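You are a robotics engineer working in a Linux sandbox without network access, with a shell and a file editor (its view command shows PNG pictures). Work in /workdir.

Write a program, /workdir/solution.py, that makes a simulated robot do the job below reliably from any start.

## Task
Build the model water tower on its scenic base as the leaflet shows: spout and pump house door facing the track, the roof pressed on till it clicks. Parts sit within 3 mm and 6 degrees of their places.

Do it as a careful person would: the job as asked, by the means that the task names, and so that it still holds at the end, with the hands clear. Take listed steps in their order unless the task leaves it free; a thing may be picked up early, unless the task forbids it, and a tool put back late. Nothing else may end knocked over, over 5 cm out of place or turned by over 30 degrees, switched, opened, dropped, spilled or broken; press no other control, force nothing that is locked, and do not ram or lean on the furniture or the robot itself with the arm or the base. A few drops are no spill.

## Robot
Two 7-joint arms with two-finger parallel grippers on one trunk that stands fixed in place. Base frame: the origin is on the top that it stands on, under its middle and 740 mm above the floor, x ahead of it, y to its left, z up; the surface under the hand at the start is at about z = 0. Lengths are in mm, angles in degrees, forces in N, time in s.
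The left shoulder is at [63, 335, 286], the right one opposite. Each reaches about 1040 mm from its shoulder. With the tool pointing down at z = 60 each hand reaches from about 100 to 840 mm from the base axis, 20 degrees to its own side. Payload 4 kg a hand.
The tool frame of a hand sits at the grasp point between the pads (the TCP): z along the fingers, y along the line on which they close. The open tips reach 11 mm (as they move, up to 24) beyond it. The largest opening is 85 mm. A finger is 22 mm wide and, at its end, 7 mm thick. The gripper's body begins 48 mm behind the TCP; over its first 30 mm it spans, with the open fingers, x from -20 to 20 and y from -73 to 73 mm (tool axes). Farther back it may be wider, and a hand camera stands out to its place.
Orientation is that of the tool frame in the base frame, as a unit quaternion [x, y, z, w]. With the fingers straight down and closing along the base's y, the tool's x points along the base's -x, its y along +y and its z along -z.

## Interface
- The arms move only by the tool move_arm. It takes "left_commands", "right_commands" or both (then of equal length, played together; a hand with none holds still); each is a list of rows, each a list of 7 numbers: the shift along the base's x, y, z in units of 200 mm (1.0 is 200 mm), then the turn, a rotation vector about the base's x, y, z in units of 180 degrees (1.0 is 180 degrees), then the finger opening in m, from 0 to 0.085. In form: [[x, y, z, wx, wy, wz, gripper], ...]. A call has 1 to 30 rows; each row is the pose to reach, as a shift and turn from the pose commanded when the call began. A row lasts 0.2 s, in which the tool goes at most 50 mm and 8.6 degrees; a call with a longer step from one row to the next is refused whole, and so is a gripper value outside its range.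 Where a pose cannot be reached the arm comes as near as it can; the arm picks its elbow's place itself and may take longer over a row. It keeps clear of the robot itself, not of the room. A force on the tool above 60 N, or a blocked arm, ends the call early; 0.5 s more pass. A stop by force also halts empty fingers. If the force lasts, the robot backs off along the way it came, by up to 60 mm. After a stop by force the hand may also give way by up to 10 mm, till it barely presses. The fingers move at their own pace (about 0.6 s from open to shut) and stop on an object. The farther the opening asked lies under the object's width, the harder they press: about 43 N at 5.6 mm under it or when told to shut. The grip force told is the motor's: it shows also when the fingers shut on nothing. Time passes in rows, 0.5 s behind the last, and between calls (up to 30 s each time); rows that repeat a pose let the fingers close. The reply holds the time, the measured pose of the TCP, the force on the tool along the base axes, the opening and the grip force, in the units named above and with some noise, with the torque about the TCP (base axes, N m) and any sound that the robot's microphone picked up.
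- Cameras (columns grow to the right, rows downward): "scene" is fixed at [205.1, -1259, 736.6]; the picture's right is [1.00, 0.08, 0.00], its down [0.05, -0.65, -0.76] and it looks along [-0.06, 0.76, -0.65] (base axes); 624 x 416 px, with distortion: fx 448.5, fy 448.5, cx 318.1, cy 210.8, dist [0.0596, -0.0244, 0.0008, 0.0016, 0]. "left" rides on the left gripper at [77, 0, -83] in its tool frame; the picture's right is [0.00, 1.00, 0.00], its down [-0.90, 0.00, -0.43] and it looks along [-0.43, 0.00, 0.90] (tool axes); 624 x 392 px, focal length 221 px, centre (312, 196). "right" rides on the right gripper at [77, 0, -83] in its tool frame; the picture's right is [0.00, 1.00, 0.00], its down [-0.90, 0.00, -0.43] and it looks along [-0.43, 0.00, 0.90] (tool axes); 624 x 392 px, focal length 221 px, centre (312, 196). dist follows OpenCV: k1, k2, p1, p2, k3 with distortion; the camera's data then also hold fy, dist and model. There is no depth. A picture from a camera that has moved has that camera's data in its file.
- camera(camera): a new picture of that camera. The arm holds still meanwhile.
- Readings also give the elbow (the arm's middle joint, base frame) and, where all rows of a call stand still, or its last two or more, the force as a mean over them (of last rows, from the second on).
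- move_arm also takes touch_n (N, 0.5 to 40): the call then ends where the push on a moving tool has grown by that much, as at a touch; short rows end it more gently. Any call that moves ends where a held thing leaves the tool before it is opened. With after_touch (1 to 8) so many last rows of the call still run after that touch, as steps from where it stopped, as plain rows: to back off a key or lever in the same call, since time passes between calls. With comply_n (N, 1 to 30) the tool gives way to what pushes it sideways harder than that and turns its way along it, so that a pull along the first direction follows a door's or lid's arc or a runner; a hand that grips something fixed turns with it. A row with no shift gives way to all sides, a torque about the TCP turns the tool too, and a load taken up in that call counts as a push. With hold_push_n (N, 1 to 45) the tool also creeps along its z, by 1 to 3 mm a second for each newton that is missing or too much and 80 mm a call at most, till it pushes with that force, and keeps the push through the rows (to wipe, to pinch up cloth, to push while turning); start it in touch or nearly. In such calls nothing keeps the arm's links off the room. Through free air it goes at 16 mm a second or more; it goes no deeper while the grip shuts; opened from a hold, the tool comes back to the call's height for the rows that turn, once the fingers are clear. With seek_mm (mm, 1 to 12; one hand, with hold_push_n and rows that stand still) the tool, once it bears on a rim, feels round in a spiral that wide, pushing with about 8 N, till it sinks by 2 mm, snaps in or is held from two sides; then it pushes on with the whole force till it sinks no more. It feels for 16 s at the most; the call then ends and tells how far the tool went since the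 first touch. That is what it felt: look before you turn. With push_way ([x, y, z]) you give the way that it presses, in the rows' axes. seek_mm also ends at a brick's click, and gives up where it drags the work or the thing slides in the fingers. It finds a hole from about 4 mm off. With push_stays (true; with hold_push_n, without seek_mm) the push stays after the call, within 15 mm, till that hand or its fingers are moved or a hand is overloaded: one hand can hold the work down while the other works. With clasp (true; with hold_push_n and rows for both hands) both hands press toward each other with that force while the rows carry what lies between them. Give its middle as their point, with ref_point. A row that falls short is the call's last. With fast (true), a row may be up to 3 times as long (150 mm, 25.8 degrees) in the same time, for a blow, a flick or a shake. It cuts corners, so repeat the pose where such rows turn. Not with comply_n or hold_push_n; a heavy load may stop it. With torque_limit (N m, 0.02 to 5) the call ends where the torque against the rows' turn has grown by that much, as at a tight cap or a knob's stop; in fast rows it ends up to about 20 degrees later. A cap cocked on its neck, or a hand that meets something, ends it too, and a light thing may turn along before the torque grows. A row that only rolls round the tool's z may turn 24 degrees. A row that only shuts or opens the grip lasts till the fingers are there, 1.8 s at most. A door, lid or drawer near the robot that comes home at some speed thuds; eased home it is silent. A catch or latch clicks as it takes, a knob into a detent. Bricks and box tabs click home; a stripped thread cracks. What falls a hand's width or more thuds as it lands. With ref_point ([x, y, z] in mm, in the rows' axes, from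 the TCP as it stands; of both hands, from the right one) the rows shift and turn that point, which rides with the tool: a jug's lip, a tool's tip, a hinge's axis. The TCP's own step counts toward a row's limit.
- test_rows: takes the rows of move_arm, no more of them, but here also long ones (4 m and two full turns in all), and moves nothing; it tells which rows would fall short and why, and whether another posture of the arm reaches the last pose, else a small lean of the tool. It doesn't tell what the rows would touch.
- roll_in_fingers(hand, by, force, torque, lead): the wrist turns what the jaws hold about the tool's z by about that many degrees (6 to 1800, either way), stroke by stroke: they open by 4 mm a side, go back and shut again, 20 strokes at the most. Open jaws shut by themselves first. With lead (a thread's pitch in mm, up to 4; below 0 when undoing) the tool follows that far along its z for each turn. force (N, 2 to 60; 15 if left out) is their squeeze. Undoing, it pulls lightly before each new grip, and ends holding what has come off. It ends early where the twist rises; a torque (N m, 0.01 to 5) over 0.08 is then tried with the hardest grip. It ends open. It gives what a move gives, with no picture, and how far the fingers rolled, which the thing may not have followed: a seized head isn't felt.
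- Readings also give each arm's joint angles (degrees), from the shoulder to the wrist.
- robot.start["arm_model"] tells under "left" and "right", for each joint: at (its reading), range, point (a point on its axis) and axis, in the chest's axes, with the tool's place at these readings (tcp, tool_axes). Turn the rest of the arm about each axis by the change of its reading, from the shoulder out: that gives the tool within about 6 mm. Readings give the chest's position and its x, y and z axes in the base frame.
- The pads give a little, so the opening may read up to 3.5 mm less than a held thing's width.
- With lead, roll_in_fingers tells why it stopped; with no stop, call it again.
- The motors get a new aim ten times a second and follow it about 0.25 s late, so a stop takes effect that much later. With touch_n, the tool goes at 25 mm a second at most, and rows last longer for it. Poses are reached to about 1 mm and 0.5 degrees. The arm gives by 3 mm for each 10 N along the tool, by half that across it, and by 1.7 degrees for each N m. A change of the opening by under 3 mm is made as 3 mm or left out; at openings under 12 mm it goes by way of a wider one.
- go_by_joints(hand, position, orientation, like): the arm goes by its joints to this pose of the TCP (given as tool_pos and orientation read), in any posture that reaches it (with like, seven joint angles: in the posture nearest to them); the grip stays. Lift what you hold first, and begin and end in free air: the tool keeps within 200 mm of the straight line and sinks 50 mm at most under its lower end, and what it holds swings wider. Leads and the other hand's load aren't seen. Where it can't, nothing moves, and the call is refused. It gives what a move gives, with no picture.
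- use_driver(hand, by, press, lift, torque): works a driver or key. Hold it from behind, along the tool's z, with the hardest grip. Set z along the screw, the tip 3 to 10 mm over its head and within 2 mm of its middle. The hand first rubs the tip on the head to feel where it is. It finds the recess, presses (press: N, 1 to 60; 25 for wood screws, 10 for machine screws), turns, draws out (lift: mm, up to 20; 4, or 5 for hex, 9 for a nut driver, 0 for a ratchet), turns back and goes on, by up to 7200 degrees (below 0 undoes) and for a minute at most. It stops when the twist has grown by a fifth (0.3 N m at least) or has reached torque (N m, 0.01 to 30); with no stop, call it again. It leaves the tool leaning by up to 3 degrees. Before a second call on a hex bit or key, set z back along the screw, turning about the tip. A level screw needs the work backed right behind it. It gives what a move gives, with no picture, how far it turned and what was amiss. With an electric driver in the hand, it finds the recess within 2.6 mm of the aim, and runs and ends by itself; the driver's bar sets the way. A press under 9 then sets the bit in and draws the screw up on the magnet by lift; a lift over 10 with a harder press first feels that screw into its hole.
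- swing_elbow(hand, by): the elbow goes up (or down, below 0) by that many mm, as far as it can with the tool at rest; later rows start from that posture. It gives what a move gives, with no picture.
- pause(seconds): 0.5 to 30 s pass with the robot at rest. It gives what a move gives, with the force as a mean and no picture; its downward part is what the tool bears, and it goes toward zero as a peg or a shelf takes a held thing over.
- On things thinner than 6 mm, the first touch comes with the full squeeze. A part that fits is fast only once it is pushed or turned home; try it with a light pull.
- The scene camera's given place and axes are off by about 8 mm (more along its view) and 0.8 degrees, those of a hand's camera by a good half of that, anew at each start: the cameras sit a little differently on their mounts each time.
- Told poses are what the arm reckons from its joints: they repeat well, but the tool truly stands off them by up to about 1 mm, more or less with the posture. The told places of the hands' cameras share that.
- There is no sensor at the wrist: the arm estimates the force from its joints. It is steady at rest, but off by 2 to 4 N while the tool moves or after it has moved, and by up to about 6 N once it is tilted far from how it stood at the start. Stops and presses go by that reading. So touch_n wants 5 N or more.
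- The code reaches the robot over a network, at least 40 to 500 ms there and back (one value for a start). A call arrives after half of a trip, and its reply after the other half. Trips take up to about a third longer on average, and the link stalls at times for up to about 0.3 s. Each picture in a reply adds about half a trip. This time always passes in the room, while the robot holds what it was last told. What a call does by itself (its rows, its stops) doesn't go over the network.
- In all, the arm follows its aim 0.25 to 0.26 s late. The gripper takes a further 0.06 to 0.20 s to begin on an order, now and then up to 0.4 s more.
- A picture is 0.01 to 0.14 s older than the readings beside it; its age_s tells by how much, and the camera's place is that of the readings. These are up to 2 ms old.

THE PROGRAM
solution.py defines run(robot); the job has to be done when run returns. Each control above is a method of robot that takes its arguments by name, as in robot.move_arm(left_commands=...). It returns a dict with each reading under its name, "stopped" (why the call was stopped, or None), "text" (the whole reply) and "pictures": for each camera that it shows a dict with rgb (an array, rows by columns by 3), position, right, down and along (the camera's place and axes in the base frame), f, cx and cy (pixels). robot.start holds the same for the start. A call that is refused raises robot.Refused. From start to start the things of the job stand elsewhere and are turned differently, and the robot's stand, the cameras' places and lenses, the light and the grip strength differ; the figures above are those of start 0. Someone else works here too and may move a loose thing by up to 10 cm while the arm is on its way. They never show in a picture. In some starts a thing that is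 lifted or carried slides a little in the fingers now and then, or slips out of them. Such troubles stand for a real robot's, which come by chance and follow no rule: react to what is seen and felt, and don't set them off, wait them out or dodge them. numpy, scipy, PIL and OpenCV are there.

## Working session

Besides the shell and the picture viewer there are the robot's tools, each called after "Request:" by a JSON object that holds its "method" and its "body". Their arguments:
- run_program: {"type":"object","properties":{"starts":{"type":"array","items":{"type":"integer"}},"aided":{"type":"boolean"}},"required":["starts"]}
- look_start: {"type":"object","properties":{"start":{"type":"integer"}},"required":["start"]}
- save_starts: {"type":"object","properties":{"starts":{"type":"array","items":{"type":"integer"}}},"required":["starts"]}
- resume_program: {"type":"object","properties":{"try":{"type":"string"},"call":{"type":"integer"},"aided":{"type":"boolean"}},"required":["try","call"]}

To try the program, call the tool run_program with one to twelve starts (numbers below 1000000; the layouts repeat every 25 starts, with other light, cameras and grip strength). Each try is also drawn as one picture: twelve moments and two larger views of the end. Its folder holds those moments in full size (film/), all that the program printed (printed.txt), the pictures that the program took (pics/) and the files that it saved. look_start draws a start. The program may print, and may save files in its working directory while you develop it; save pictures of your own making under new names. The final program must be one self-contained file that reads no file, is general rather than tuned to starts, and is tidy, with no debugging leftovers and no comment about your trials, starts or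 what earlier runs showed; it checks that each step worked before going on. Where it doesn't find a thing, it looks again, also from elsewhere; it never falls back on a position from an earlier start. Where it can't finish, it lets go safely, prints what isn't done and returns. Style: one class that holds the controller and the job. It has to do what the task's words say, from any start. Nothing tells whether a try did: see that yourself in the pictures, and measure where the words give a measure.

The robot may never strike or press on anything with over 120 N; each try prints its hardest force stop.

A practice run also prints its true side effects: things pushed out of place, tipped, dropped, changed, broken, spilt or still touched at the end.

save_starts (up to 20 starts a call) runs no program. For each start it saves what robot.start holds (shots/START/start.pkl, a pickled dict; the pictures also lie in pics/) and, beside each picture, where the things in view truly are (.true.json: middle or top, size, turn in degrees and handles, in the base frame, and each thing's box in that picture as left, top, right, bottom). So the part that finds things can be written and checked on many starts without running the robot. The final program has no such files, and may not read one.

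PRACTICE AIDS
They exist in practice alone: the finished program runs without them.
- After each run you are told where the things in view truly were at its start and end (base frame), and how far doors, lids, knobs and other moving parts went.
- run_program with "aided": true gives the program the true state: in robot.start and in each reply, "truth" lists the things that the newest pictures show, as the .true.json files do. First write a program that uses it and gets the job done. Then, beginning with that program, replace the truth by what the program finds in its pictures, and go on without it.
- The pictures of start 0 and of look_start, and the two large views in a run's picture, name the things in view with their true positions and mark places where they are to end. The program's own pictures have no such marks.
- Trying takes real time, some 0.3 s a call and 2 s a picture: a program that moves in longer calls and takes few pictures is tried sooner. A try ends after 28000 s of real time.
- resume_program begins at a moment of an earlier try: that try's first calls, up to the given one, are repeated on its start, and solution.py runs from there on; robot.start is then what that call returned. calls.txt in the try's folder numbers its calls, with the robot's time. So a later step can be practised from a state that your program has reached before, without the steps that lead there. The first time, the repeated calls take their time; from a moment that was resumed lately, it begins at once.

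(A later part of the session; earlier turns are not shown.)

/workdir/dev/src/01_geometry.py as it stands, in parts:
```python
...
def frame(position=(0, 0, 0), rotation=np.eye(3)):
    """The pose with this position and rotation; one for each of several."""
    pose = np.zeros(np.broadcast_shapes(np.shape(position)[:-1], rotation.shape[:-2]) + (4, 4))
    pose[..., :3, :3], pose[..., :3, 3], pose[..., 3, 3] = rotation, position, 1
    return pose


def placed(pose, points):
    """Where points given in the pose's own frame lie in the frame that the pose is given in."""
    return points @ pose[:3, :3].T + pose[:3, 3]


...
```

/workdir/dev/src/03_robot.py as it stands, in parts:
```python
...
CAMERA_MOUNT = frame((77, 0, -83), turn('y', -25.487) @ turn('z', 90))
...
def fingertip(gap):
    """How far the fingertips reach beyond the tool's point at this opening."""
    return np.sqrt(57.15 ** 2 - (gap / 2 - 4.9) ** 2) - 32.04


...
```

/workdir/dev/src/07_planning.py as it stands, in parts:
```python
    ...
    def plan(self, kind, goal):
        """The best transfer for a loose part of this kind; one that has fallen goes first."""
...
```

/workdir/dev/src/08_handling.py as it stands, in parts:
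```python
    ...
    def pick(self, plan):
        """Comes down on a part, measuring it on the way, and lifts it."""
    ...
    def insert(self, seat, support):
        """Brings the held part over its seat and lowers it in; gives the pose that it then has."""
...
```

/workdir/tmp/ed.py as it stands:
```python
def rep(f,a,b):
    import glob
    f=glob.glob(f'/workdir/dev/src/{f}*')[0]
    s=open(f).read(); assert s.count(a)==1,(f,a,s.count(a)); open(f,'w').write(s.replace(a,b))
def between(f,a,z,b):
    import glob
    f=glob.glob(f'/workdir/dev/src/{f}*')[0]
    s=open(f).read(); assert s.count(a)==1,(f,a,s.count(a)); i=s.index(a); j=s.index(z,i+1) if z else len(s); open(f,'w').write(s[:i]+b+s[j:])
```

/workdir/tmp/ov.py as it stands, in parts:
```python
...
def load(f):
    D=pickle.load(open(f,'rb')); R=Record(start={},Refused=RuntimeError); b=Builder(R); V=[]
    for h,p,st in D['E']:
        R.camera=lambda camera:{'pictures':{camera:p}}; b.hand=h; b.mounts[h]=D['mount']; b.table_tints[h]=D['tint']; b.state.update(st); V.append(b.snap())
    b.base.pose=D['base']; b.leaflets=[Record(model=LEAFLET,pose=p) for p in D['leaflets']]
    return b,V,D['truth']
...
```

Request:
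{"method": "run_program", "body": {"starts": [100,101,102,103,104,105,106,107,108,109,110,111]}}

```text
start 100: the program ran to its end; ended at 809 s after 442 calls; force stops 0; side effects: none; picture: runs/027_start100/film.png
truly, at the start (base frame, mm): scenic base middle [232.0, -560.0, 11.0], turned 8.0 degrees; timber bent middle [319.0, -352.0, 34.0], turned -87.0 degrees; timber bent middle [236.0, -294.0, 34.0], turned -84.0 degrees; pipe housing middle [276.0, -438.0, 31.0], turned -177.0 degrees; tower ladder middle [94.0, -635.0, 59.0], turned -79.0 degrees; pump house middle [462.0, -754.0, 26.0], turned -167.0 degrees; tank platform middle [189.0, -379.0, 8.0], turned -64.0 degrees; water tank middle [309.0, -690.0, 25.0], turned 172.0 degrees; water spout middle [82.0, -595.0, 25.0], turned -166.0 degrees; tank roof middle [216.0, -814.0, 16.0], turned 55.0 degrees; water tower leaflet middle [519.0, -478.0, 133.0], turned -75.0 degrees; track curve middle [352.0, -61.0, 20.0], turned -90.0 degrees; track curve middle [352.0, -125.0, 20.0], turned -90.0 degrees; track curve middle [352.0, -189.0, 20.0], turned -90.0 degrees; white spacer middle [187.0, -35.0, 19.0], turned -90.0 degrees; white spacer middle [187.0, -83.0, 19.0], turned -90.0 degrees
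truly, at the end (base frame, mm): scenic base middle [232.0, -560.0, 11.0], turned 8.0 degrees; timber bent middle [185.0, -549.0, 48.0], turned 8.0 degrees; timber bent middle [231.0, -542.0, 48.0], turned -172.0 degrees; pipe housing middle [208.0, -546.0, 45.0], turned -82.0 degrees; tower ladder middle [159.0, -553.0, 73.0], turned -172.0 degrees; pump house middle [286.0, -530.0, 40.0], turned 8.0 degrees; tank platform middle [209.0, -556.0, 83.0], turned 8.0 degrees; water tank middle [208.0, -546.0, 109.0], turned -98.0 degrees; water spout middle [214.0, -592.0, 109.0], turned 8.0 degrees; tank roof middle [208.0, -546.0, 144.0], turned 118.0 degrees
The water tower is built.

start 101: the program ran to its end; ended at 926 s after 439 calls; force stops 0; side effects: none; picture: runs/027_start101/film.png
truly, at the start (base frame, mm): scenic base middle [370.0, 399.0, 11.0], turned -45.0 degrees; timber bent middle [468.0, 439.0, 34.0], turned -139.0 degrees; timber bent middle [542.0, 468.0, 34.0], turned -154.0 degrees; pipe housing middle [416.0, 701.0, 31.0], turned 177.0 degrees; tower ladder middle [186.0, 432.0, 59.0], turned -147.0 degrees; pump house middle [267.0, 114.0, 26.0], turned -101.0 degrees; tank platform middle [421.0, 529.0, 8.0], turned -129.0 degrees; water tank middle [215.0, 234.0, 25.0], turned -34.0 degrees; water spout middle [233.0, 400.0, 25.0], turned -127.0 degrees; tank roof middle [205.0, 538.0, 16.0], turned 73.0 degrees; water tower leaflet middle [571.0, 189.0, 133.0], turned -135.0 degrees; thumb nut middle [468.0, 624.0, 7.0], turned 45.0 degrees; white spacer middle [501.0, 660.0, 19.0], turned -135.0 degrees; track curve middle [611.0, 537.0, 20.0], turned -135.0 degrees; white spacer middle [535.0, 694.0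, 19.0], turned -135.0 degrees; track curve middle [656.0, 582.0, 20.0], turned -135.0 degrees
truly, at the end (base frame, mm): scenic base middle [370.0, 399.0, 11.0], turned -45.0 degrees; timber bent middle [384.0, 411.0, 48.0], turned 135.0 degrees; timber bent middle [351.0, 444.0, 48.0], turned -45.0 degrees; pipe housing middle [367.0, 427.0, 45.0], turned -45.0 degrees; tower ladder middle [332.0, 463.0, 73.0], turned -45.0 degrees; pump house middle [427.0, 373.0, 40.0], turned -45.0 degrees; tank platform middle [360.0, 420.0, 83.0], turned -46.0 degrees; water tank middle [368.0, 427.0, 109.0], turned 62.0 degrees; water spout middle [334.0, 394.0, 109.0], turned -46.0 degrees; tank roof middle [368.0, 427.0, 144.0], turned -141.0 degrees
Setback: the pipe housing slipped out of the fingers.
The water tower is built.

start 102: the program ran to its end; ended at 719 s after 416 calls; force stops 0; side effects: none; picture: runs/027_start102/film.png
truly, at the start (base frame, mm): scenic base middle [199.0, -520.0, 11.0], turned -9.0 degrees; timber bent middle [294.0, -369.0, 34.0], turned -123.0 degrees; timber bent middle [196.0, -421.0, 34.0], turned -88.0 degrees; pipe housing middle [371.0, -414.0, 31.0], turned 76.0 degrees; tower ladder middle [286.0, -623.0, 59.0], turned -91.0 degrees; pump house middle [37.0, -671.0, 26.0], turned 148.0 degrees; tank platform middle [192.0, -298.0, 8.0], turned -90.0 degrees; water tank middle [330.0, -723.0, 25.0], turned 23.0 degrees; water spout middle [334.0, -539.0, 25.0], turned -61.0 degrees; tank roof middle [215.0, -860.0, 16.0], turned 124.0 degrees; track curve middle [352.0, -61.0, 20.0], turned -90.0 degrees; track curve middle [352.0, -125.0, 20.0], turned -90.0 degrees; track curve middle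 [352.0, -189.0, 20.0], turned -90.0 degrees; white spacer middle [187.0, -131.0, 19.0], turned -90.0 degrees; white spacer middle [187.0, -179.0, 19.0], turned -90.0 degrees; thumb nut middle [189.0, -228.0, 7.0], turned 90.0 degrees
truly, at the end (base frame, mm): scenic base middle [199.0, -520.0, 11.0], turned -9.0 degrees; timber bent middle [157.0, -496.0, 48.0], turned 171.0 degrees; timber bent middle [203.0, -503.0, 48.0], turned -9.0 degrees; pipe housing middle [180.0, -499.0, 45.0], turned 171.0 degrees; tower ladder middle [131.0, -492.0, 73.0], turned 172.0 degrees; pump house middle [259.0, -508.0, 40.0], turned -9.0 degrees; tank platform middle [178.0, -511.0, 83.0], turned -9.0 degrees; water tank middle [180.0, -500.0, 109.0], turned -33.0 degrees; water spout middle [172.0, -546.0, 109.0], turned -9.0 degrees; tank roof middle [180.0, -500.0, 144.0], turned -175.0 degrees
The water tower is built.

start 103: the program ran to its end; ended at 793 s after 412 calls; force stops 0; side effects: none; picture: runs/027_start103/film.png
truly, at the start (base frame, mm): scenic base middle [239.0, -410.0, 11.0], turned -79.0 degrees; timber bent middle [354.0, -256.0, 34.0], turned -106.0 degrees; timber bent middle [260.0, -163.0, 34.0], turned -92.0 degrees; pipe housing middle [124.0, -210.0, 31.0], turned 65.0 degrees; tower ladder middle [318.0, -616.0, 59.0], turned -103.0 degrees; pump house middle [270.0, -557.0, 26.0], turned 102.0 degrees; tank platform middle [374.0, -371.0, 8.0], turned 14.0 degrees; water tank middle [230.0, -667.0, 25.0], turned -168.0 degrees; water spout middle [283.0, -225.0, 25.0], turned -163.0 degrees; tank roof middle [348.0, -687.0, 16.0], turned 127.0 degrees; track curve middle [352.0, -25.0, 20.0], turned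 -90.0 degrees; track curve middle [352.0, 39.0, 20.0], turned -90.0 degrees; track curve middle [352.0, -89.0, 20.0], turned -90.0 degrees; helix leaflet middle [619.0, 265.0, 133.0], turned -90.0 degrees; water tower leaflet middle [569.0, -416.0, 133.0], turned -102.0 degrees; white spacer middle [187.0, -31.0, 19.0], turned -90.0 degrees
truly, at the end (base frame, mm): scenic base middle [239.0, -410.0, 11.0], turned -79.0 degrees; timber bent middle [257.0, -407.0, 48.0], turned 101.0 degrees; timber bent middle [248.0, -362.0, 48.0], turned 101.0 degrees; tower ladder middle [243.0, -335.0, 73.0], turned 101.0 degrees; pump house middle [271.0, -462.0, 40.0], turned -79.0 degrees; tank platform middle [242.0, -386.0, 83.0], turned -79.0 degrees; water tank middle [252.0, -384.0, 109.0], turned -65.0 degrees; water spout middle [206.0, -393.0, 109.0], turned -80.0 degrees; tank roof middle [252.0, -384.0, 144.0], turned -20.0 degrees
The water tower is built.

start 104: the program ran to its end; ended at 1077 s after 517 calls; force stops 0; side effects: none; picture: runs/027_start104/film.png
truly, at the start (base frame, mm): scenic base middle [304.0, 373.0, 11.0], turned -134.0 degrees; timber bent middle [478.0, 420.0, 34.0], turned -166.0 degrees; timber bent middle [474.0, 353.0, 34.0], turned -136.0 degrees; pipe housing middle [365.0, 607.0, 31.0], turned -158.0 degrees; tower ladder middle [214.0, 193.0, 59.0], turned -156.0 degrees; pump house middle [66.0, 235.0, 26.0], turned -70.0 degrees; tank platform middle [365.0, 522.0, 8.0], turned 50.0 degrees; water tank middle [-42.0, 366.0, 25.0], turned 75.0 degrees; water spout middle [359.0, 234.0, 25.0], turned -90.0 degrees; tank roof middle [168.0, 438.0, 16.0], turned 115.0 degrees; water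 tower leaflet middle [487.0, 143.0, 133.0], turned -139.0 degrees; track curve middle [611.0, 537.0, 20.0], turned -135.0 degrees; thumb nut middle [468.0, 624.0, 7.0], turned 45.0 degrees; white spacer middle [501.0, 660.0, 19.0], turned -135.0 degrees; track curve middle [656.0, 582.0, 20.0], turned -135.0 degrees; white spacer middle [535.0, 694.0, 19.0], turned -135.0 degrees
truly, at the end (base frame, mm): scenic base middle [304.0, 373.0, 11.0], turned -134.0 degrees; timber bent middle [348.0, 393.0, 48.0], turned 46.0 degrees; pipe housing middle [332.0, 377.0, 45.0], turned -134.0 degrees; tower ladder middle [367.0, 412.0, 73.0], turned -133.0 degrees; pump house middle [280.0, 316.0, 40.0], turned -134.0 degrees; tank platform middle [325.0, 384.0, 83.0], turned -134.0 degrees; water tank middle [333.0, 376.0, 109.0], turned 171.0 degrees; water spout middle [299.0, 409.0, 109.0], turned -133.0 degrees; tank roof middle [333.0, 376.0, 144.0], turned -14.0 degrees
truly, parts that move: top tool cabinet drawer slides from 0 (shut) to 375 (open) mm: 0 at the start, 0 to 0 on the way, 0 at the end
Setback: the tank is no longer where it was.
The water tower is built.

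start 105: the program ran to its end; ended at 798 s after 409 calls; force stops 0; side effects: none; picture: runs/027_start105/film.png
truly, at the start (base frame, mm): scenic base middle [198.0, 519.0, 11.0], turned 43.0 degrees; timber bent middle [427.0, 405.0, 34.0], turned -123.0 degrees; timber bent middle [483.0, 416.0, 34.0], turned -115.0 degrees; pipe housing middle [285.0, 345.0, 31.0], turned -80.0 degrees; tower ladder middle [223.0, 315.0, 59.0], turned -148.0 degrees; pump house middle [103.0, 241.0, 26.0], turned 47.0 degrees; tank platform middle [362.0, 486.0, 8.0], turned 68.0 degrees; water tank middle [314.0, 261.0, 25.0], turned -147.0 degrees; water spout middle [301.0, 417.0, 25.0], turned -165.0 degrees; tank roof middle [364.0, 324.0, 16.0], turned 129.0 degrees; water tower leaflet middle [445.0, 165.0, 133.0], turned -137.0 degrees; thumb nut middle [468.0, 624.0, 7.0], turned 45.0 degrees; white spacer middle [501.0, 660.0, 19.0], turned -135.0 degrees; white spacer middle [535.0, 694.0, 19.0], turned -135.0 degrees; track curve middle [611.0, 537.0, 20.0], turned -135.0 degrees; track curve middle [656.0, 582.0, 20.0], turned -135.0 degrees
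truly, at the end (base frame, mm): scenic base middle [198.0, 519.0, 11.0], turned 43.0 degrees; timber bent middle [152.0, 502.0, 48.0], turned -138.0 degrees; timber bent middle [186.0, 533.0, 48.0], turned -138.0 degrees; pipe housing middle [169.0, 517.0, 45.0], turned -48.0 degrees; tower ladder middle [133.0, 483.0, 73.0], turned -137.0 degrees; pump house middle [226.0, 574.0, 40.0], turned 42.0 degrees; tank platform middle [177.0, 509.0, 83.0], turned 42.0 degrees; water tank middle [170.0, 518.0, 109.0], turned -40.0 degrees; water spout middle [201.0, 483.0, 109.0], turned 42.0 degrees; tank roof middle [170.0, 518.0, 144.0], turned -169.0 degrees
The water tower is built.

start 106: the program ran to its end; ended at 890 s after 430 calls; force stops 0; side effects: none; picture: runs/027_start106/film.png
truly, at the start (base frame, mm): scenic base middle [307.0, -3.0, 11.0], turned -80.0 degrees; timber bent middle [209.0, 123.0, 34.0], turned -88.0 degrees; timber bent middle [352.0, 251.0, 34.0], turned -114.0 degrees; pipe housing middle [131.0, 0.0, 31.0], turned -104.0 degrees; tower ladder middle [185.0, 26.0, 59.0], turned -119.0 degrees; pump house middle [226.0, -149.0, 26.0], turned -79.0 degrees; tank platform middle [190.0, 228.0, 8.0], turned -125.0 degrees; water tank middle [21.0, 115.0, 25.0], turned -59.0 degrees; water spout middle [412.0, -194.0, 25.0], turned 94.0 degrees; tank roof middle [63.0, -85.0, 16.0], turned 171.0 degrees; water tower leaflet middle [532.0, 56.0, 133.0], turned -100.0 degrees; track curve middle [352.0, 411.0, 20.0], turned -90.0 degrees; track curve middle [352.0, 475.0, 20.0], turned -90.0 degrees; track curve middle [352.0, 539.0, 20.0], turned -90.0 degrees; thumb nut middle [189.0, 372.0, 7.0],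 turned 90.0 degrees; white spacer middle [187.0, 421.0, 19.0], turned -90.0 degrees
truly, at the end (base frame, mm): scenic base middle [307.0, -3.0, 11.0], turned -80.0 degrees; timber bent middle [325.0, -1.0, 48.0], turned -80.0 degrees; timber bent middle [318.0, 44.0, 48.0], turned 100.0 degrees; pipe housing middle [321.0, 22.0, 45.0], turned 9.0 degrees; tower ladder middle [313.0, 71.0, 73.0], turned -80.0 degrees; pump house middle [339.0, -57.0, 40.0], turned -80.0 degrees; tank platform middle [311.0, 20.0, 83.0], turned -80.0 degrees; water tank middle [323.0, 21.0, 109.0], turned -12.0 degrees; water spout middle [276.0, 13.0, 109.0], turned -81.0 degrees; tank roof middle [323.0, 21.0, 144.0], turned 2.0 degrees
Setback: the roof is no longer where it was.
The water tower is built.

start 107: the program ran to its end; ended at 821 s after 421 calls; force stops 0; side effects: none; picture: runs/027_start107/film.png
truly, at the start (base frame, mm): scenic base middle [316.0, 447.0, 11.0], turned 143.0 degrees; timber bent middle [413.0, 548.0, 34.0], turned -150.0 degrees; timber bent middle [383.0, 525.0, 34.0], turned -142.0 degrees; pipe housing middle [231.0, 601.0, 31.0], turned 74.0 degrees; tower ladder middle [174.0, 297.0, 59.0], turned -105.0 degrees; pump house middle [292.0, 288.0, 26.0], turned 162.0 degrees; tank platform middle [456.0, 342.0, 8.0], turned -76.0 degrees; water tank middle [213.0, 66.0, 25.0], turned -63.0 degrees; water spout middle [191.0, 514.0, 25.0], turned 103.0 degrees; tank roof middle [121.0, 227.0, 16.0], turned 98.0 degrees; water tower leaflet middle [542.0, 177.0, 133.0], turned -132.0 degrees; thumb nut middle [468.0, 624.0, 7.0], turned 45.0 degrees; white spacer middle [501.0, 660.0, 19.0], turned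 -135.0 degrees; white spacer middle [535.0, 694.0, 19.0], turned -135.0 degrees; white spacer middle [569.0, 728.0, 19.0], turned -135.0 degrees; track curve middle [611.0, 537.0, 20.0], turned -135.0 degrees
truly, at the end (base frame, mm): scenic base middle [317.0, 446.0, 11.0], turned 143.0 degrees; timber bent middle [305.0, 432.0, 48.0], turned 143.0 degrees; timber bent middle [342.0, 405.0, 48.0], turned 143.0 degrees; pipe housing middle [324.0, 419.0, 45.0], turned 53.0 degrees; tower ladder middle [363.0, 389.0, 73.0], turned -37.0 degrees; pump house middle [257.0, 463.0, 40.0], turned 142.0 degrees; tank platform middle [330.0, 428.0, 83.0], turned 143.0 degrees; water tank middle [324.0, 419.0, 109.0], turned 71.0 degrees; water spout middle [352.0, 457.0, 109.0], turned 143.0 degrees; tank roof middle [324.0, 419.0, 144.0], turned -157.0 degrees
The water tower is built.

start 108: the program ran to its end; ended at 713 s after 405 calls; force stops 0; side effects: none; picture: runs/027_start108/film.png
truly, at the start (base frame, mm): scenic base middle [222.0, -407.0, 11.0], turned -83.0 degrees; timber bent middle [356.0, -356.0, 34.0], turned -70.0 degrees; timber bent middle [264.0, -176.0, 34.0], turned -72.0 degrees; pipe housing middle [363.0, -252.0, 31.0], turned -86.0 degrees; tower ladder middle [274.0, -580.0, 59.0], turned -89.0 degrees; pump house middle [84.0, -605.0, 26.0], turned -23.0 degrees; tank platform middle [204.0, -254.0, 8.0], turned -81.0 degrees; water tank middle [84.0, -489.0, 25.0], turned -61.0 degrees; water spout middle [377.0, -410.0, 25.0], turned 165.0 degrees; tank roof middle [279.0, -641.0, 16.0], turned -19.0 degrees; track curve middle [352.0, -25.0, 20.0], turned -90.0 degrees; track curve middle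 [352.0, 39.0, 20.0], turned -90.0 degrees; track curve middle [352.0, -89.0, 20.0], turned -90.0 degrees; white spacer middle [187.0, -31.0, 19.0], turned -90.0 degrees; white spacer middle [187.0, 17.0, 19.0], turned -90.0 degrees; white spacer middle [187.0, -79.0, 19.0], turned -90.0 degrees
truly, at the end (base frame, mm): scenic base middle [222.0, -407.0, 11.0], turned -83.0 degrees; timber bent middle [234.0, -361.0, 48.0], turned -83.0 degrees; timber bent middle [240.0, -406.0, 48.0], turned 97.0 degrees; pipe housing middle [237.0, -383.0, 45.0], turned -83.0 degrees; tower ladder middle [231.0, -333.0, 73.0], turned -83.0 degrees; pump house middle [251.0, -462.0, 40.0], turned -83.0 degrees; tank platform middle [227.0, -385.0, 83.0], turned -83.0 degrees; water tank middle [238.0, -384.0, 109.0], turned 28.0 degrees; water spout middle [191.0, -390.0, 109.0], turned -83.0 degrees; tank roof middle [238.0, -384.0, 144.0], turned 114.0 degrees
The water tower is built.

start 109: the program ran to its end; ended at 1336 s after 618 calls; force stops 0; side effects: none; picture: runs/027_start109/film.png
truly, at the start (base frame, mm): scenic base middle [154.0, -37.0, 11.0], turned -2.0 degrees; timber bent middle [327.0, 102.0, 34.0], turned -51.0 degrees; timber bent middle [394.0, 187.0, 34.0], turned -65.0 degrees; pipe housing middle [292.0, 6.0, 31.0], turned 63.0 degrees; tower ladder middle [331.0, -136.0, 59.0], turned -65.0 degrees; pump house middle [400.0, -85.0, 26.0], turned 84.0 degrees; tank platform middle [77.0, 100.0, 8.0], turned -28.0 degrees; water tank middle [60.0, -165.0, 25.0], turned -111.0 degrees; water spout middle [178.0, -271.0, 25.0], turned -178.0 degrees; tank roof middle [386.0, 25.0, 16.0], turned 30.0 degrees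; water tower leaflet middle [553.0, 14.0, 133.0], turned -93.0 degrees; track curve middle [352.0, 311.0, 20.0], turned -90.0 degrees; track curve middle [352.0, 375.0, 20.0], turned -90.0 degrees; track curve middle [352.0, 439.0, 20.0], turned -90.0 degrees; white spacer middle [187.0, 369.0, 19.0], turned -90.0 degrees
truly, at the end (base frame, mm): scenic base middle [154.0, -37.0, 11.0], turned -2.0 degrees; timber bent middle [156.0, -19.0, 48.0], turned -2.0 degrees; timber bent middle [110.0, -17.0, 48.0], turned -2.0 degrees; pipe housing middle [133.0, -18.0, 45.0], turned -92.0 degrees; tower ladder middle [83.0, -16.0, 73.0], turned -1.0 degrees; pump house middle [213.0, -17.0, 40.0], turned -2.0 degrees; tank platform middle [133.0, -29.0, 83.0], turned -2.0 degrees; water tank middle [133.0, -18.0, 109.0], turned -121.0 degrees; water spout middle [132.0, -66.0, 109.0], turned -2.0 degrees; tank roof middle [133.0, -18.0, 144.0], turned 135.0 degrees
Setback: the bent slipped out of the fingers.
Setback: the bent had fallen and has been set down anew.
Setback: the bent had fallen and has been set down anew.
Setback: the platform slipped out of the fingers.
Setback: the ladder slipped out of the fingers.
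The water tower is built.

start 110: the program ran to its end; ended at 863 s after 423 calls; force stops 0; side effects: none; picture: runs/027_start110/film.png
truly, at the start (base frame, mm): scenic base middle [294.0, 564.0, 11.0], turned -154.0 degrees; timber bent middle [509.0, 370.0, 34.0], turned -141.0 degrees; timber bent middle [468.0, 521.0, 34.0], turned -120.0 degrees; pipe housing middle [452.0, 434.0, 31.0], turned -168.0 degrees; tower ladder middle [131.0, 298.0, 59.0], turned -169.0 degrees; pump house middle [152.0, 212.0, 26.0], turned -141.0 degrees; tank platform middle [330.0, 351.0, 8.0], turned 114.0 degrees; water tank middle [226.0, 284.0, 25.0], turned -69.0 degrees; water spout middle [199.0, 85.0, 25.0], turned 112.0 degrees; tank roof middle [57.0, 160.0, 16.0], turned 99.0 degrees; water tower leaflet middle [525.0, 156.0, 133.0], turned -138.0 degrees; white spacer middle [501.0, 660.0, 19.0], turned -135.0 degrees; thumb nut middle [467.0, 624.0, 7.0], turned 45.0 degrees; white spacer middle [535.0, 694.0, 19.0], turned -135.0 degrees; track curve middle [610.0, 537.0, 20.0], turned -135.0 degrees; white spacer middle [569.0, 728.0, 19.0], turned -135.0 degrees
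truly, at the end (base frame, mm): scenic base middle [294.0, 564.0, 11.0], turned -154.0 degrees; timber bent middle [301.0, 547.0, 48.0], turned 27.0 degrees; timber bent middle [342.0, 568.0, 48.0], turned 26.0 degrees; pipe housing middle [322.0, 557.0, 45.0], turned -64.0 degrees; tower ladder middle [366.0, 579.0, 73.0], turned -154.0 degrees; pump house middle [251.0, 518.0, 40.0], turned -154.0 degrees; tank platform middle [316.0, 567.0, 83.0], turned -153.0 degrees; water tank middle [321.0, 558.0, 109.0], turned -120.0 degrees; water spout middle [300.0, 600.0, 109.0], turned -154.0 degrees; tank roof middle [321.0, 558.0, 144.0], turned 122.0 degrees
The water tower is built.

start 111: the program ran to its end; ended at 1220 s after 550 calls; force stops 0; side effects: none; picture: runs/027_start111/film.png
truly, at the start (base frame, mm): scenic base middle [242.0, -500.0, 11.0], turned -90.0 degrees; timber bent middle [262.0, -355.0, 34.0], turned -87.0 degrees; timber bent middle [176.0, -369.0, 34.0], turned -84.0 degrees; pipe housing middle [124.0, -441.0, 31.0], turned -5.0 degrees; tower ladder middle [307.0, -624.0, 59.0], turned -92.0 degrees; pump house middle [75.0, -537.0, 26.0], turned -94.0 degrees; tank platform middle [351.0, -483.0, 8.0], turned 4.0 degrees; water tank middle [111.0, -626.0, 25.0], turned 28.0 degrees; water spout middle [272.0, -719.0, 25.0], turned -129.0 degrees; tank roof middle [375.0, -608.0, 16.0], turned 71.0 degrees; track curve middle [352.0, -61.0, 20.0], turned -90.0 degrees; track curve middle [352.0, -125.0, 20.0], turned -90.0 degrees; track curve middle [352.0, -189.0, 20.0], turned -90.0 degrees; white spacer middle [187.0, -83.0, 19.0], turned -90.0 degrees; white spacer middle [187.0, -35.0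, 19.0], turned -90.0 degrees; white spacer middle [187.0, -131.0, 19.0], turned -90.0 degrees
truly, at the end (base frame, mm): scenic base middle [242.0, -500.0, 11.0], turned -90.0 degrees; timber bent middle [260.0, -455.0, 48.0], turned -90.0 degrees; timber bent middle [260.0, -501.0, 48.0], turned -90.0 degrees; pipe housing middle [260.0, -478.0, 45.0], turned 0.0 degrees; tower ladder middle [260.0, -428.0, 73.0], turned 91.0 degrees; pump house middle [264.0, -558.0, 40.0], turned -90.0 degrees; tank platform middle [249.0, -478.0, 83.0], turned -90.0 degrees; water tank middle [260.0, -477.0, 109.0], turned 83.0 degrees; water spout middle [213.0, -478.0, 109.0], turned -90.0 degrees; tank roof middle [260.0, -477.0, 144.0], turned 89.0 degrees
Setback: the platform slipped out of the fingers.
Setback: the platform did not come between the pads as it should.
Setback: the platform did not come between the pads as it should.
Setback: the roof is no longer where it was.
The water tower is built.
```

```bash
cd /workdir && cp solution.py tmp/solution_027.py && ls runs/027_start111 && head -c 600 runs/027_start111/calls.txt && cat runs/027_start111/printed.txt && ls runs/027_start111/pics | head -5 && ls runs/027_start111/film && du -sh runs && df -h . | tail -1
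```

```text
calls.txt
film
film.png
pics
printed.txt
solution.py
1 2.1 s go_by_joints
2 4.2 s go_by_joints
3 6.4 s go_by_joints
4 9.0 s go_by_joints
5 11.2 s go_by_joints
6 13.3 s go_by_joints
7 13.5 s camera
8 17.2 s go_by_joints
9 19.4 s go_by_joints
10 20.3 s move_arm
11 23.9 s go_by_joints
12 24.1 s camera
13 28.8 s go_by_joints
14 28.9 s camera
15 33.2 s go_by_joints
16 37.4 s go_by_joints
17 37.5 s camera
18 42.1 s go_by_joints
19 42.3 s camera
20 44.8 s go_by_joints
21 47.3 s go_by_joints
22 47.5 s camera
23 49.5 s go_by_joints
24 51.6 s go_by_joints
25 51.8 s camera
26 64.8 s go_by_joints
27 66.9 s go_by_joints
28 69.1 s go_by_joints
29 72.0 s go_bySetback: the platform slipped out of the fingers.
Setback: the platform did not come between the pads as it should.
Setback: the platform did not come between the pads as it should.
Setback: the roof is no longer where it was.
The water tower is built.
000_left.json
000_left.png
000_right.json
000_right.png
000_scene.json
00_0s.png
01_37s.png
02_89s.png
03_119s.png
04_170s.png
05_244s.png
06_347s.png
07_491s.png
08_758s.png
09_900s.png
10_1055s.png
11_1220s.png
7.1G	runs
/dev/vda        252G  8.7G   73G  11% /
```

View /workdir/runs/027_start111/film.png

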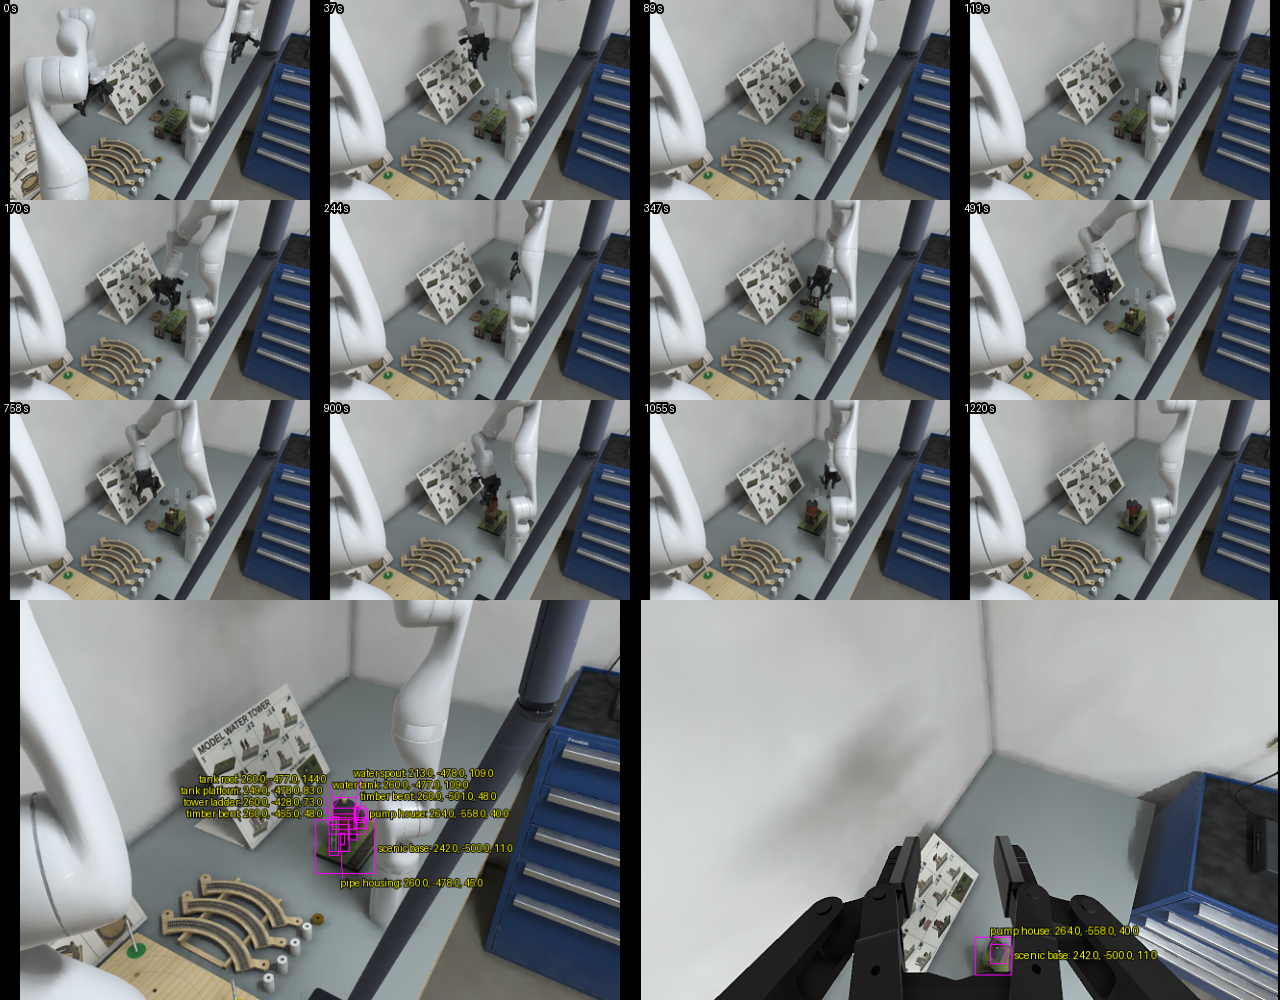

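```bash
cd /workdir && ls runs/027_start111/pics/*.png | wc -l; ls runs/027_start111/pics/*.png | sed 's/.*\///' | tr '\n' ' ' | cut -c1-1500; echo; awk '$4=="camera" && $2>380 && $2<860 {printf "%s:%s ", $1,$2}' runs/027_start111/calls.txt; cat dev/lib.py | head -70
```

```text
183
000_left.png 000_right.png 000_scene.png 009_scene.png 015_right.png 018_right.png 022_right.png 024_right.png 028_right.png 032_right.png 039_right.png 041_right.png 044_right.png 046_right.png 049_right.png 052_right.png 056_right.png 060_right.png 064_right.png 067_right.png 069_right.png 072_right.png 076_right.png 078_right.png 081_right.png 083_right.png 086_right.png 088_right.png 091_right.png 093_right.png 096_right.png 098_right.png 100_right.png 103_right.png 105_right.png 109_right.png 112_right.png 116_right.png 122_right.png 125_right.png 129_right.png 131_right.png 133_right.png 136_right.png 138_right.png 140_right.png 143_right.png 145_right.png 147_right.png 149_right.png 152_right.png 154_right.png 159_right.png 162_right.png 164_right.png 171_right.png 173_right.png 176_right.png 184_right.png 186_right.png 190_right.png 192_right.png 194_right.png 202_right.png 204_right.png 206_right.png 214_right.png 217_right.png 221_right.png 223_right.png 225_right.png 233_right.png 235_right.png 237_right.png 244_right.png 246_right.png 251_right.png 254_right.png 256_right.png 263_right.png 265_right.png 269_right.png 272_right.png 274_right.png 276_right.png 279_right.png 282_right.png 284_right.png 286_right.png 288_right.png 293_right.png 295_right.png 297_right.png 306_right.png 308_right.png 311_right.png 314_right.png 316_right.png 318_right.png 321_right.png 324_right.png 326_right.png 328_right.png 330_right.png 335_right.png 337_right.png 339_right.png 348

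191:380.3 198:391.0 200:396.1 202:399.5 208:408.5 210:410.9 215:427.2 217:432.4 219:434.9 226:448.5 228:452.8 231:460.2 233:491.1 235:494.8 237:499.6 240:509.8 242:544.4 244:546.8 246:549.1 248:551.5 253:560.8 255:565.6 257:568.4 265:584.7 267:588.9 270:596.1 272:627.8 274:631.5 276:636.5 279:647.0 281:678.8 283:681.2 285:683.5 287:685.9 292:693.5 294:698.4 296:701.0 304:715.5 306:719.3 309:726.2 311:757.9 313:761.6 315:767.4 318:778.8 320:810.6 322:813.0 324:815.4 326:817.8 332:826.8 334:831.6 336:834.1 344:848.2 346:850.2 348:852.5 import glob, pickle, time, sys
exec(''.join(open(f).read() for f in sorted(glob.glob('/workdir/dev/src/0*.py'))))
np.set_printoptions(precision=1,suppress=True,linewidth=170)
KIND={'scenic base':'base','timber bent':'bent','pipe housing':'pipe housing','tower ladder':'ladder','pump house':'pump house','tank platform':'platform','water tank':'tank','water spout':'spout','tank roof':'roof'}
def true_pose(t):
    k=KIND.get(t['name']); R=turn('z',t['yaw']); c=np.array([*t['centre'][:2],t['foot_top_z'][0]])
    if 'leaflet' in t['name']: return frame(c+R@[0,-96.5,0],R)
    return frame(c+R@[0,{'spout':7,'platform':11}.get(k,0),0],R)
class Run:
    """Logged run: view(i) puts the builder into the state of picture i and gives the view."""
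    Refused=RuntimeError
    def __init__(s,run):
        s.D=pickle.load(open(f'/workdir/runs/{run}/log.pkl','rb')); s.start=s.D['start']; s.L=s.D['log']; s.b=Builder(s)
        s.b.leaflets=[Record(model=LEAFLET,pose=p) for p in s.D['leaflets']]; s.b.bare=s.D['bare']
        s.mounts={e['cam']:e['mount'] for e in s.L}; s.tints={e['cam']:e['tint'] for e in s.L if e['tint'] is not None}
    def camera(s,camera): return {'pictures':{camera:s.pic}}
    def view(s,i,maps=True):
        e=s.L[i]; b=s.b; s.pic={**e['pic'],'rgb':cv2.imdecode(e['pic']['rgb'],1)}; b.hand=e['cam']; b.state.update(e['state']); b.mounts.update(s.mounts); b.table_tints=dict(s.tints) if maps else {}
        b.held=None; s.truth=e['state'].get('truth',[])
        for q,(k,p,seat) in zip([b.base,*b.parts],e['poses']): q.pose,q.seat=p,seat
        if e['held']:
            c=[q for q in b.parts if q.kind==e['held'][0] and q.seat is None]; j=max(k for k in range(i) if not s.L[k]['held']); at=np.array(s.L[j]['state'][b.hand+'_tool_pos'])
            b.held=min(c,key=lambda q:norm(q.pose[:3,3]-at)); b.held.in_hand=e['held'][1]
        return b.snap()
    def err(s,kind,pose):
        T=[t for t in s.truth if KIND.get(t['name'])==kind]
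        if not T: return np.full(6,np.nan),0
        t=min(T,key=lambda t:norm(true_pose(t)[:3,3]-pose[:3,3])); e=twist_between(true_pose(t),pose); per=360/SYMMETRY[kind]; e[5]=(e[5]+per/2)%per-per/2
        m=MODELS[kind]; c=placed(pose,m.middle); e[:2]=c[:2]-t['centre'][:2]; e[2]=c[2]-t['centre'][2]
        return e,t['tilt']
def sheet(ims,n=3,f='/workdir/tmp/a.png'):
    ims=list(ims)
    while len(ims)%n: ims.append(ims[0]*0)
    cv2.imwrite(f,np.vstack([np.hstack(ims[k:k+n]) for k in range(0,len(ims),n)]))
def zoom(rgb,uv,size=460,gamma=.7,pad=12,show=True):
    c=(uv.min(0)+uv.max(0))/2; sc=size/((uv.max(0)-uv.min(0)).max()+pad)
    A=np.array([[sc,0,size/2-c[0]*sc],[0,sc,size/2-c[1]*sc]])
    im=cv2.warpAffine(np.ascontiguousarray(rgb[:,:,::-1]),A,(size,size),flags=cv2.INTER_CUBIC); im=(255*(im/255.)**gamma).astype('u1')
    if show:
        for p in uv@A[:,:2].T+A[:,2]: cv2.circle(im,(int(p[0]*16),int(p[1]*16)),16,(255,0,255),-1,cv2.LINE_AA,4)
    return im
def overlay(v,kind,pose,others=(),fg=1,**k):
    b=Record(model=MODELS[kind],pose=pose); w=Record(**{**vars(v),'foreground':v.foreground[:fg]})
    return zoom(v.rgb,project(v,placed(pose,b.model.edges[shown_edges(b,w,list(others))])),**k)
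def use(name): exec(open(f'/workdir/tmp/{name}.py').read().split("\nif __name__")[0],globals())
```

```bash
cd /workdir && cat > tmp/s.py <<'EOF'
import sys,cv2,numpy as np,glob
run=sys.argv[1]; idx=eval(sys.argv[2]); n=int(sys.argv[3]) if len(sys.argv)>3 else 3
x0,y0,x1,y1,sc=eval(sys.argv[4]) if len(sys.argv)>4 else (100,20,524,340,1)
ims=[]
for i in idx:
    im=cv2.imread(glob.glob(f'/workdir/runs/{run}/pics/{i:03d}_*.png')[0])[y0:y1,x0:x1]; im=cv2.resize(im,None,fx=sc,fy=sc,interpolation=cv2.INTER_CUBIC); im=(255*(im/255.)**.75).astype('u1')
    cv2.putText(im,str(i),(4,16),0,.6,(0,255,255),2); ims.append(im)
while len(ims)%n: ims.append(ims[0]*0)
cv2.imwrite('/workdir/tmp/a.png',np.vstack([np.hstack(ims[k:k+n]) for k in range(0,len(ims),n)]))
EOF
python3 tmp/s.py 027_start111 "[237,246,293,295,297,306,335,337,339]"; sed -n 218,300p runs/027_start111/calls.txt | awk '{printf "%s:%s:%s ",$1,$2,substr($4,1,1)}'
```

```text
218:434.7:m 219:434.9:c 220:436.4:m 221:437.7:m 222:439.1:m 223:442.8:m 224:444.5:m 225:448.3:g 226:448.5:c 227:452.6:g 228:452.8:c 229:456.6:g 230:460.1:g 231:460.2:c 232:491.0:g 233:491.1:c 234:494.6:g 235:494.8:c 236:499.4:g 237:499.6:c 238:504.7:g 239:509.6:g 240:509.8:c 241:544.2:g 242:544.4:c 243:546.6:g 244:546.8:c 245:549.0:g 246:549.1:c 247:551.3:g 248:551.5:c 249:554.1:m 250:556.3:g 251:558.4:g 252:560.6:g 253:560.8:c 254:565.5:m 255:565.6:c 256:568.2:m 257:568.4:c 258:569.6:m 259:571.4:m 260:573.2:m 261:576.4:m 262:577.7:m 263:580.1:m 264:584.5:g 265:584.7:c 266:588.7:g 267:588.9:c 268:592.5:g 269:595.9:g 270:596.1:c 271:627.6:g 272:627.8:c 273:631.3:g 274:631.5:c 275:636.3:g 276:636.5:c 277:641.8:g 278:646.8:g 279:647.0:c 280:678.6:g 281:678.8:c 282:681.0:g 283:681.2:c 284:683.3:g 285:683.5:c 286:685.7:g 287:685.9:c 288:687.9:m 289:689.8:g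 290:691.6:g 291:693.4:g 292:693.5:c 293:698.2:m 294:698.4:c 295:700.8:m 296:701.0:c 297:702.2:m 298:703.9:m 299:705.8:m 300:707.6:m 
```

View /workdir/tmp/a.png

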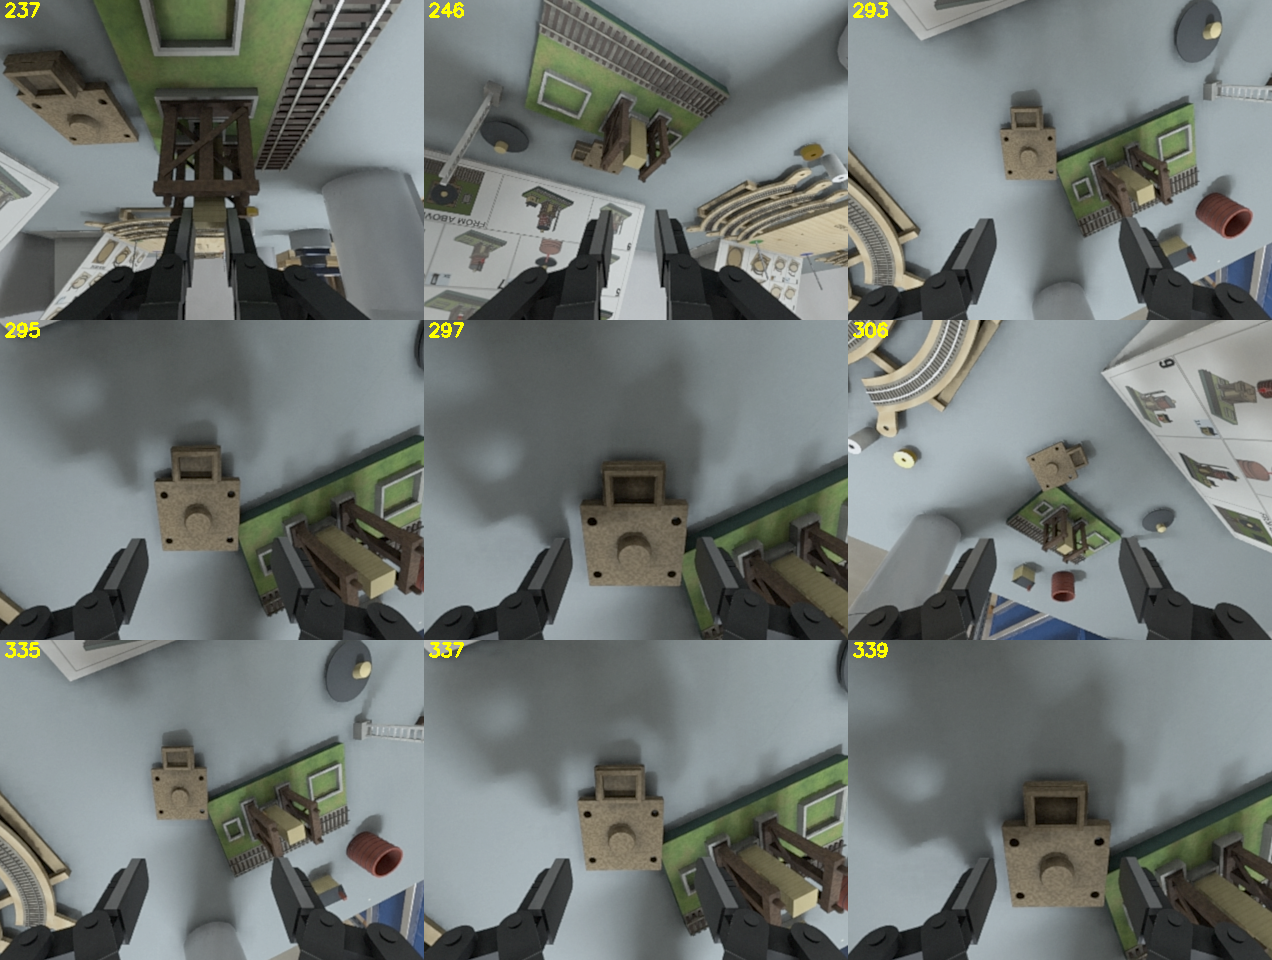

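```bash
cd /workdir && export OMP_NUM_THREADS=1 OPENBLAS_NUM_THREADS=1 && cat > tmp/q1.py <<'EOF'
exec(open('/workdir/dev/lib.py').read())
import json
for i in (256,297,339):
    j=json.load(open(f'runs/027_start111/pics/{i:03d}_right.json'))
    cam=frame(j['position'],np.transpose([j[k] for k in ('right','down','along')]))
    tool=cam@inv(CAMERA_MOUNT)
    print(i,tool[:3,3],tool[:3,2].round(2),tool[:3,1].round(2),'tip',placed(tool,np.array([0,0,fingertip(58)])),fingertip(58),fingertip(71))
EOF
python3 tmp/q1.py; python3 tmp/s.py 027_start111 "[254,256,263,339,348,350]"; ls runs/027_start111/pics/3[4-6]*.png | sed 's/.*\///' | tr '\n' ' '
```

```text
256 [ 351.1 -472.5   33.6] [ 0.  0. -1.] [-0.1  1.   0. ] tip [ 351.2 -472.5   13.8] 19.78000096487842 16.227613365485553
297 [ 327.4 -381.7   31.4] [-0.1 -0.2 -1. ] [-0.3 -0.9  0.2] tip [ 326.  -386.3   12.3] 19.78000096487842 16.227613365485553
339 [ 327.6 -383.4   30.7] [-0.1 -0.2 -1. ] [-0.3 -0.9  0.2] tip [ 326.  -388.1   11.6] 19.78000096487842 16.227613365485553
348_right.png 350_right.png 353_right.png 356_right.png 358_right.png 360_right.png 363_right.png 366_right.png 368_right.png 
```

View /workdir/tmp/a.png

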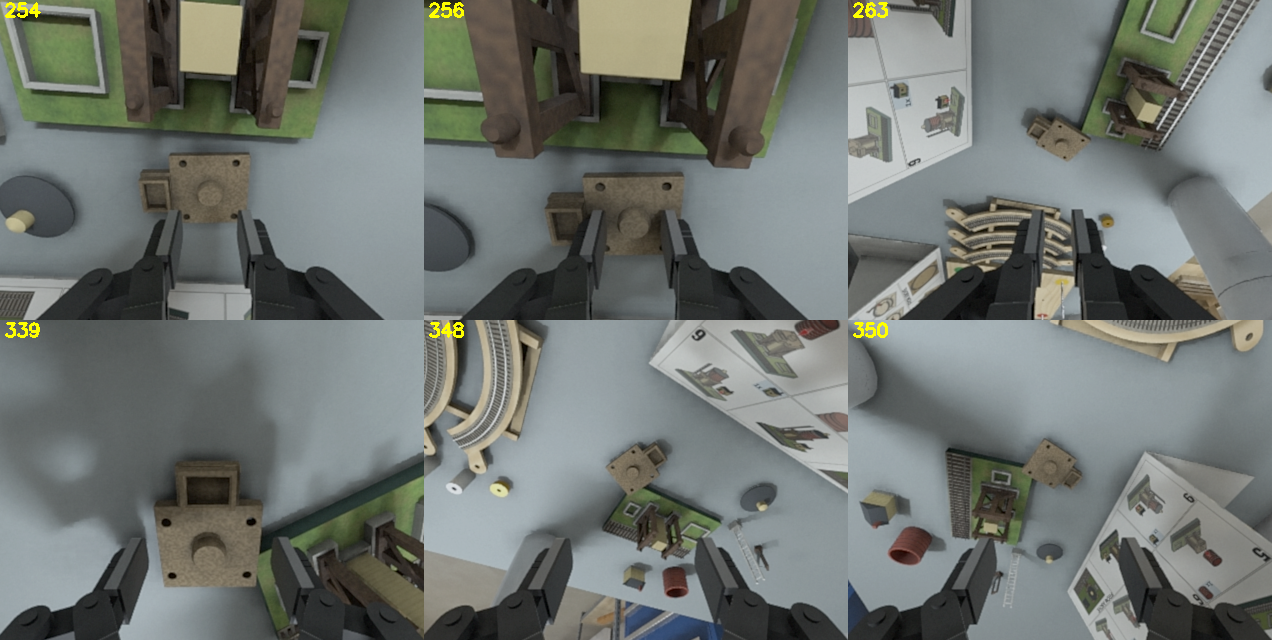

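```bash
cd /workdir && cat > tmp/t3.py <<'EOF'
import sys; sys.path.insert(0,'/workdir/tmp')
from ed import rep, between
rep('05','''        self.clicked = False
        self.cruise''','''        self.clicked = False
        self.misses = []
        self.cruise''')
rep('05','''    is its pose on the base, None while it is loose.
''','''    is its pose on the base, None while it is loose. The misses are the tool's poses at the grasps
    that have failed since the last one that held.
''')
rep('07','''        extra = handicaps''','''        for miss in self.misses:
            costs[:, 0] += 15 * (norm((tools[0] - miss) * (60, 60, 60, 1), axis=(-2, -1)) < 35)
        extra = handicaps''')
rep('08','''        self.pick(plan)
''','''        self.misses.append(plan.start @ plan.grasp)
        self.pick(plan)
        self.misses.clear()
''')
EOF
python3 tmp/t3.py; cat tmp/p3.py; ls shots | tr '\n' ' '
```

```text
exec(open('dev/lib.py').read())
ALL=pickle.load(open('tmp/all.pkl','rb'))
def world(i):
    b=Builder(Record(start={})); T=ALL[i]; b.cruise=CRUISE
    b.base.pose=true_pose([t for t in T if t['name']=='scenic base'][0])
    b.leaflets=[Record(model=LEAFLET,pose=true_pose(t)) for t in sorted(T,key=lambda t:t['name'],reverse=True) if 'leaflet' in t['name']]
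    b.parts=[Record(kind=KIND[t['name']],model=MODELS[KIND[t['name']]],pose=true_pose(t),seat=None) for t in T if t['name'] in KIND and t['name']!='scenic base']
    known=[*(q.pose[:3,3] for q in b.bodies()),*SHOULDERS.values()]; hull=ConvexHull(np.array(known)[:,:2]).equations
    b.bare=(PLAN[...,:2]@hull[:,:2].T+hull[:,2]<45).all(-1)
    b.hand=min(HANDS,key=lambda h:norm(SHOULDERS[h]-b.base.pose[:3,3])); return b
def slant(p): return np.degrees(np.arccos(np.clip(-p[2,2],-1,1)))
def lane_of(b,r):
    b.held=r.part; r.part.in_hand=inv(r.grasp); tool=raised(r.start@r.grasp,20); b.tool=lambda:tool; b.openings[b.hand]=r.width-4; out=[]
    b.move=lambda p,**k:out.append(int(round((p@r.part.in_hand)[2,3]))); b.play=lambda t,**k:out.append(int((twisted(tool,t[-1])@r.part.in_hand)[2,3])) or True; b.withdraw=lambda:0; b.hover=lambda p:out.append('HIGH')
    b.carry(r.end); b.held=None; return f'{out[0]}:{out[-1]}'
if __name__=='__main__':
  for i in eval(sys.argv[1]):
    b=world(i); txt=[]; t=time.time()
    for kind,place,rim in STEPS:
        if not [p for p in b.parts if p.kind==kind and p.seat is None]: continue
        T=b.base.pose@frame(place)
        for _ in range(3):
            r=b.plan(kind,T); b.hand=r.hand; txt.append(f"{kind.split()[-1][:2]} {r.hand[0]}{r.cost:.0f}/{slant(r.start@r.grasp):.0f} {lane_of(b,r)}"); r.part.pose=r.end
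            if norm(r.end[:3,3]-T[:3,3])<1: r.part.seat=inv(b.base.pose)@r.end; break
    print(i,'|'.join(txt),round(time.time()-t),flush=True)
0 1 10 11 12 13 14 15 16 17 18 19 2 20 21 22 23 24 3 30 4 6 7 8 9 
```

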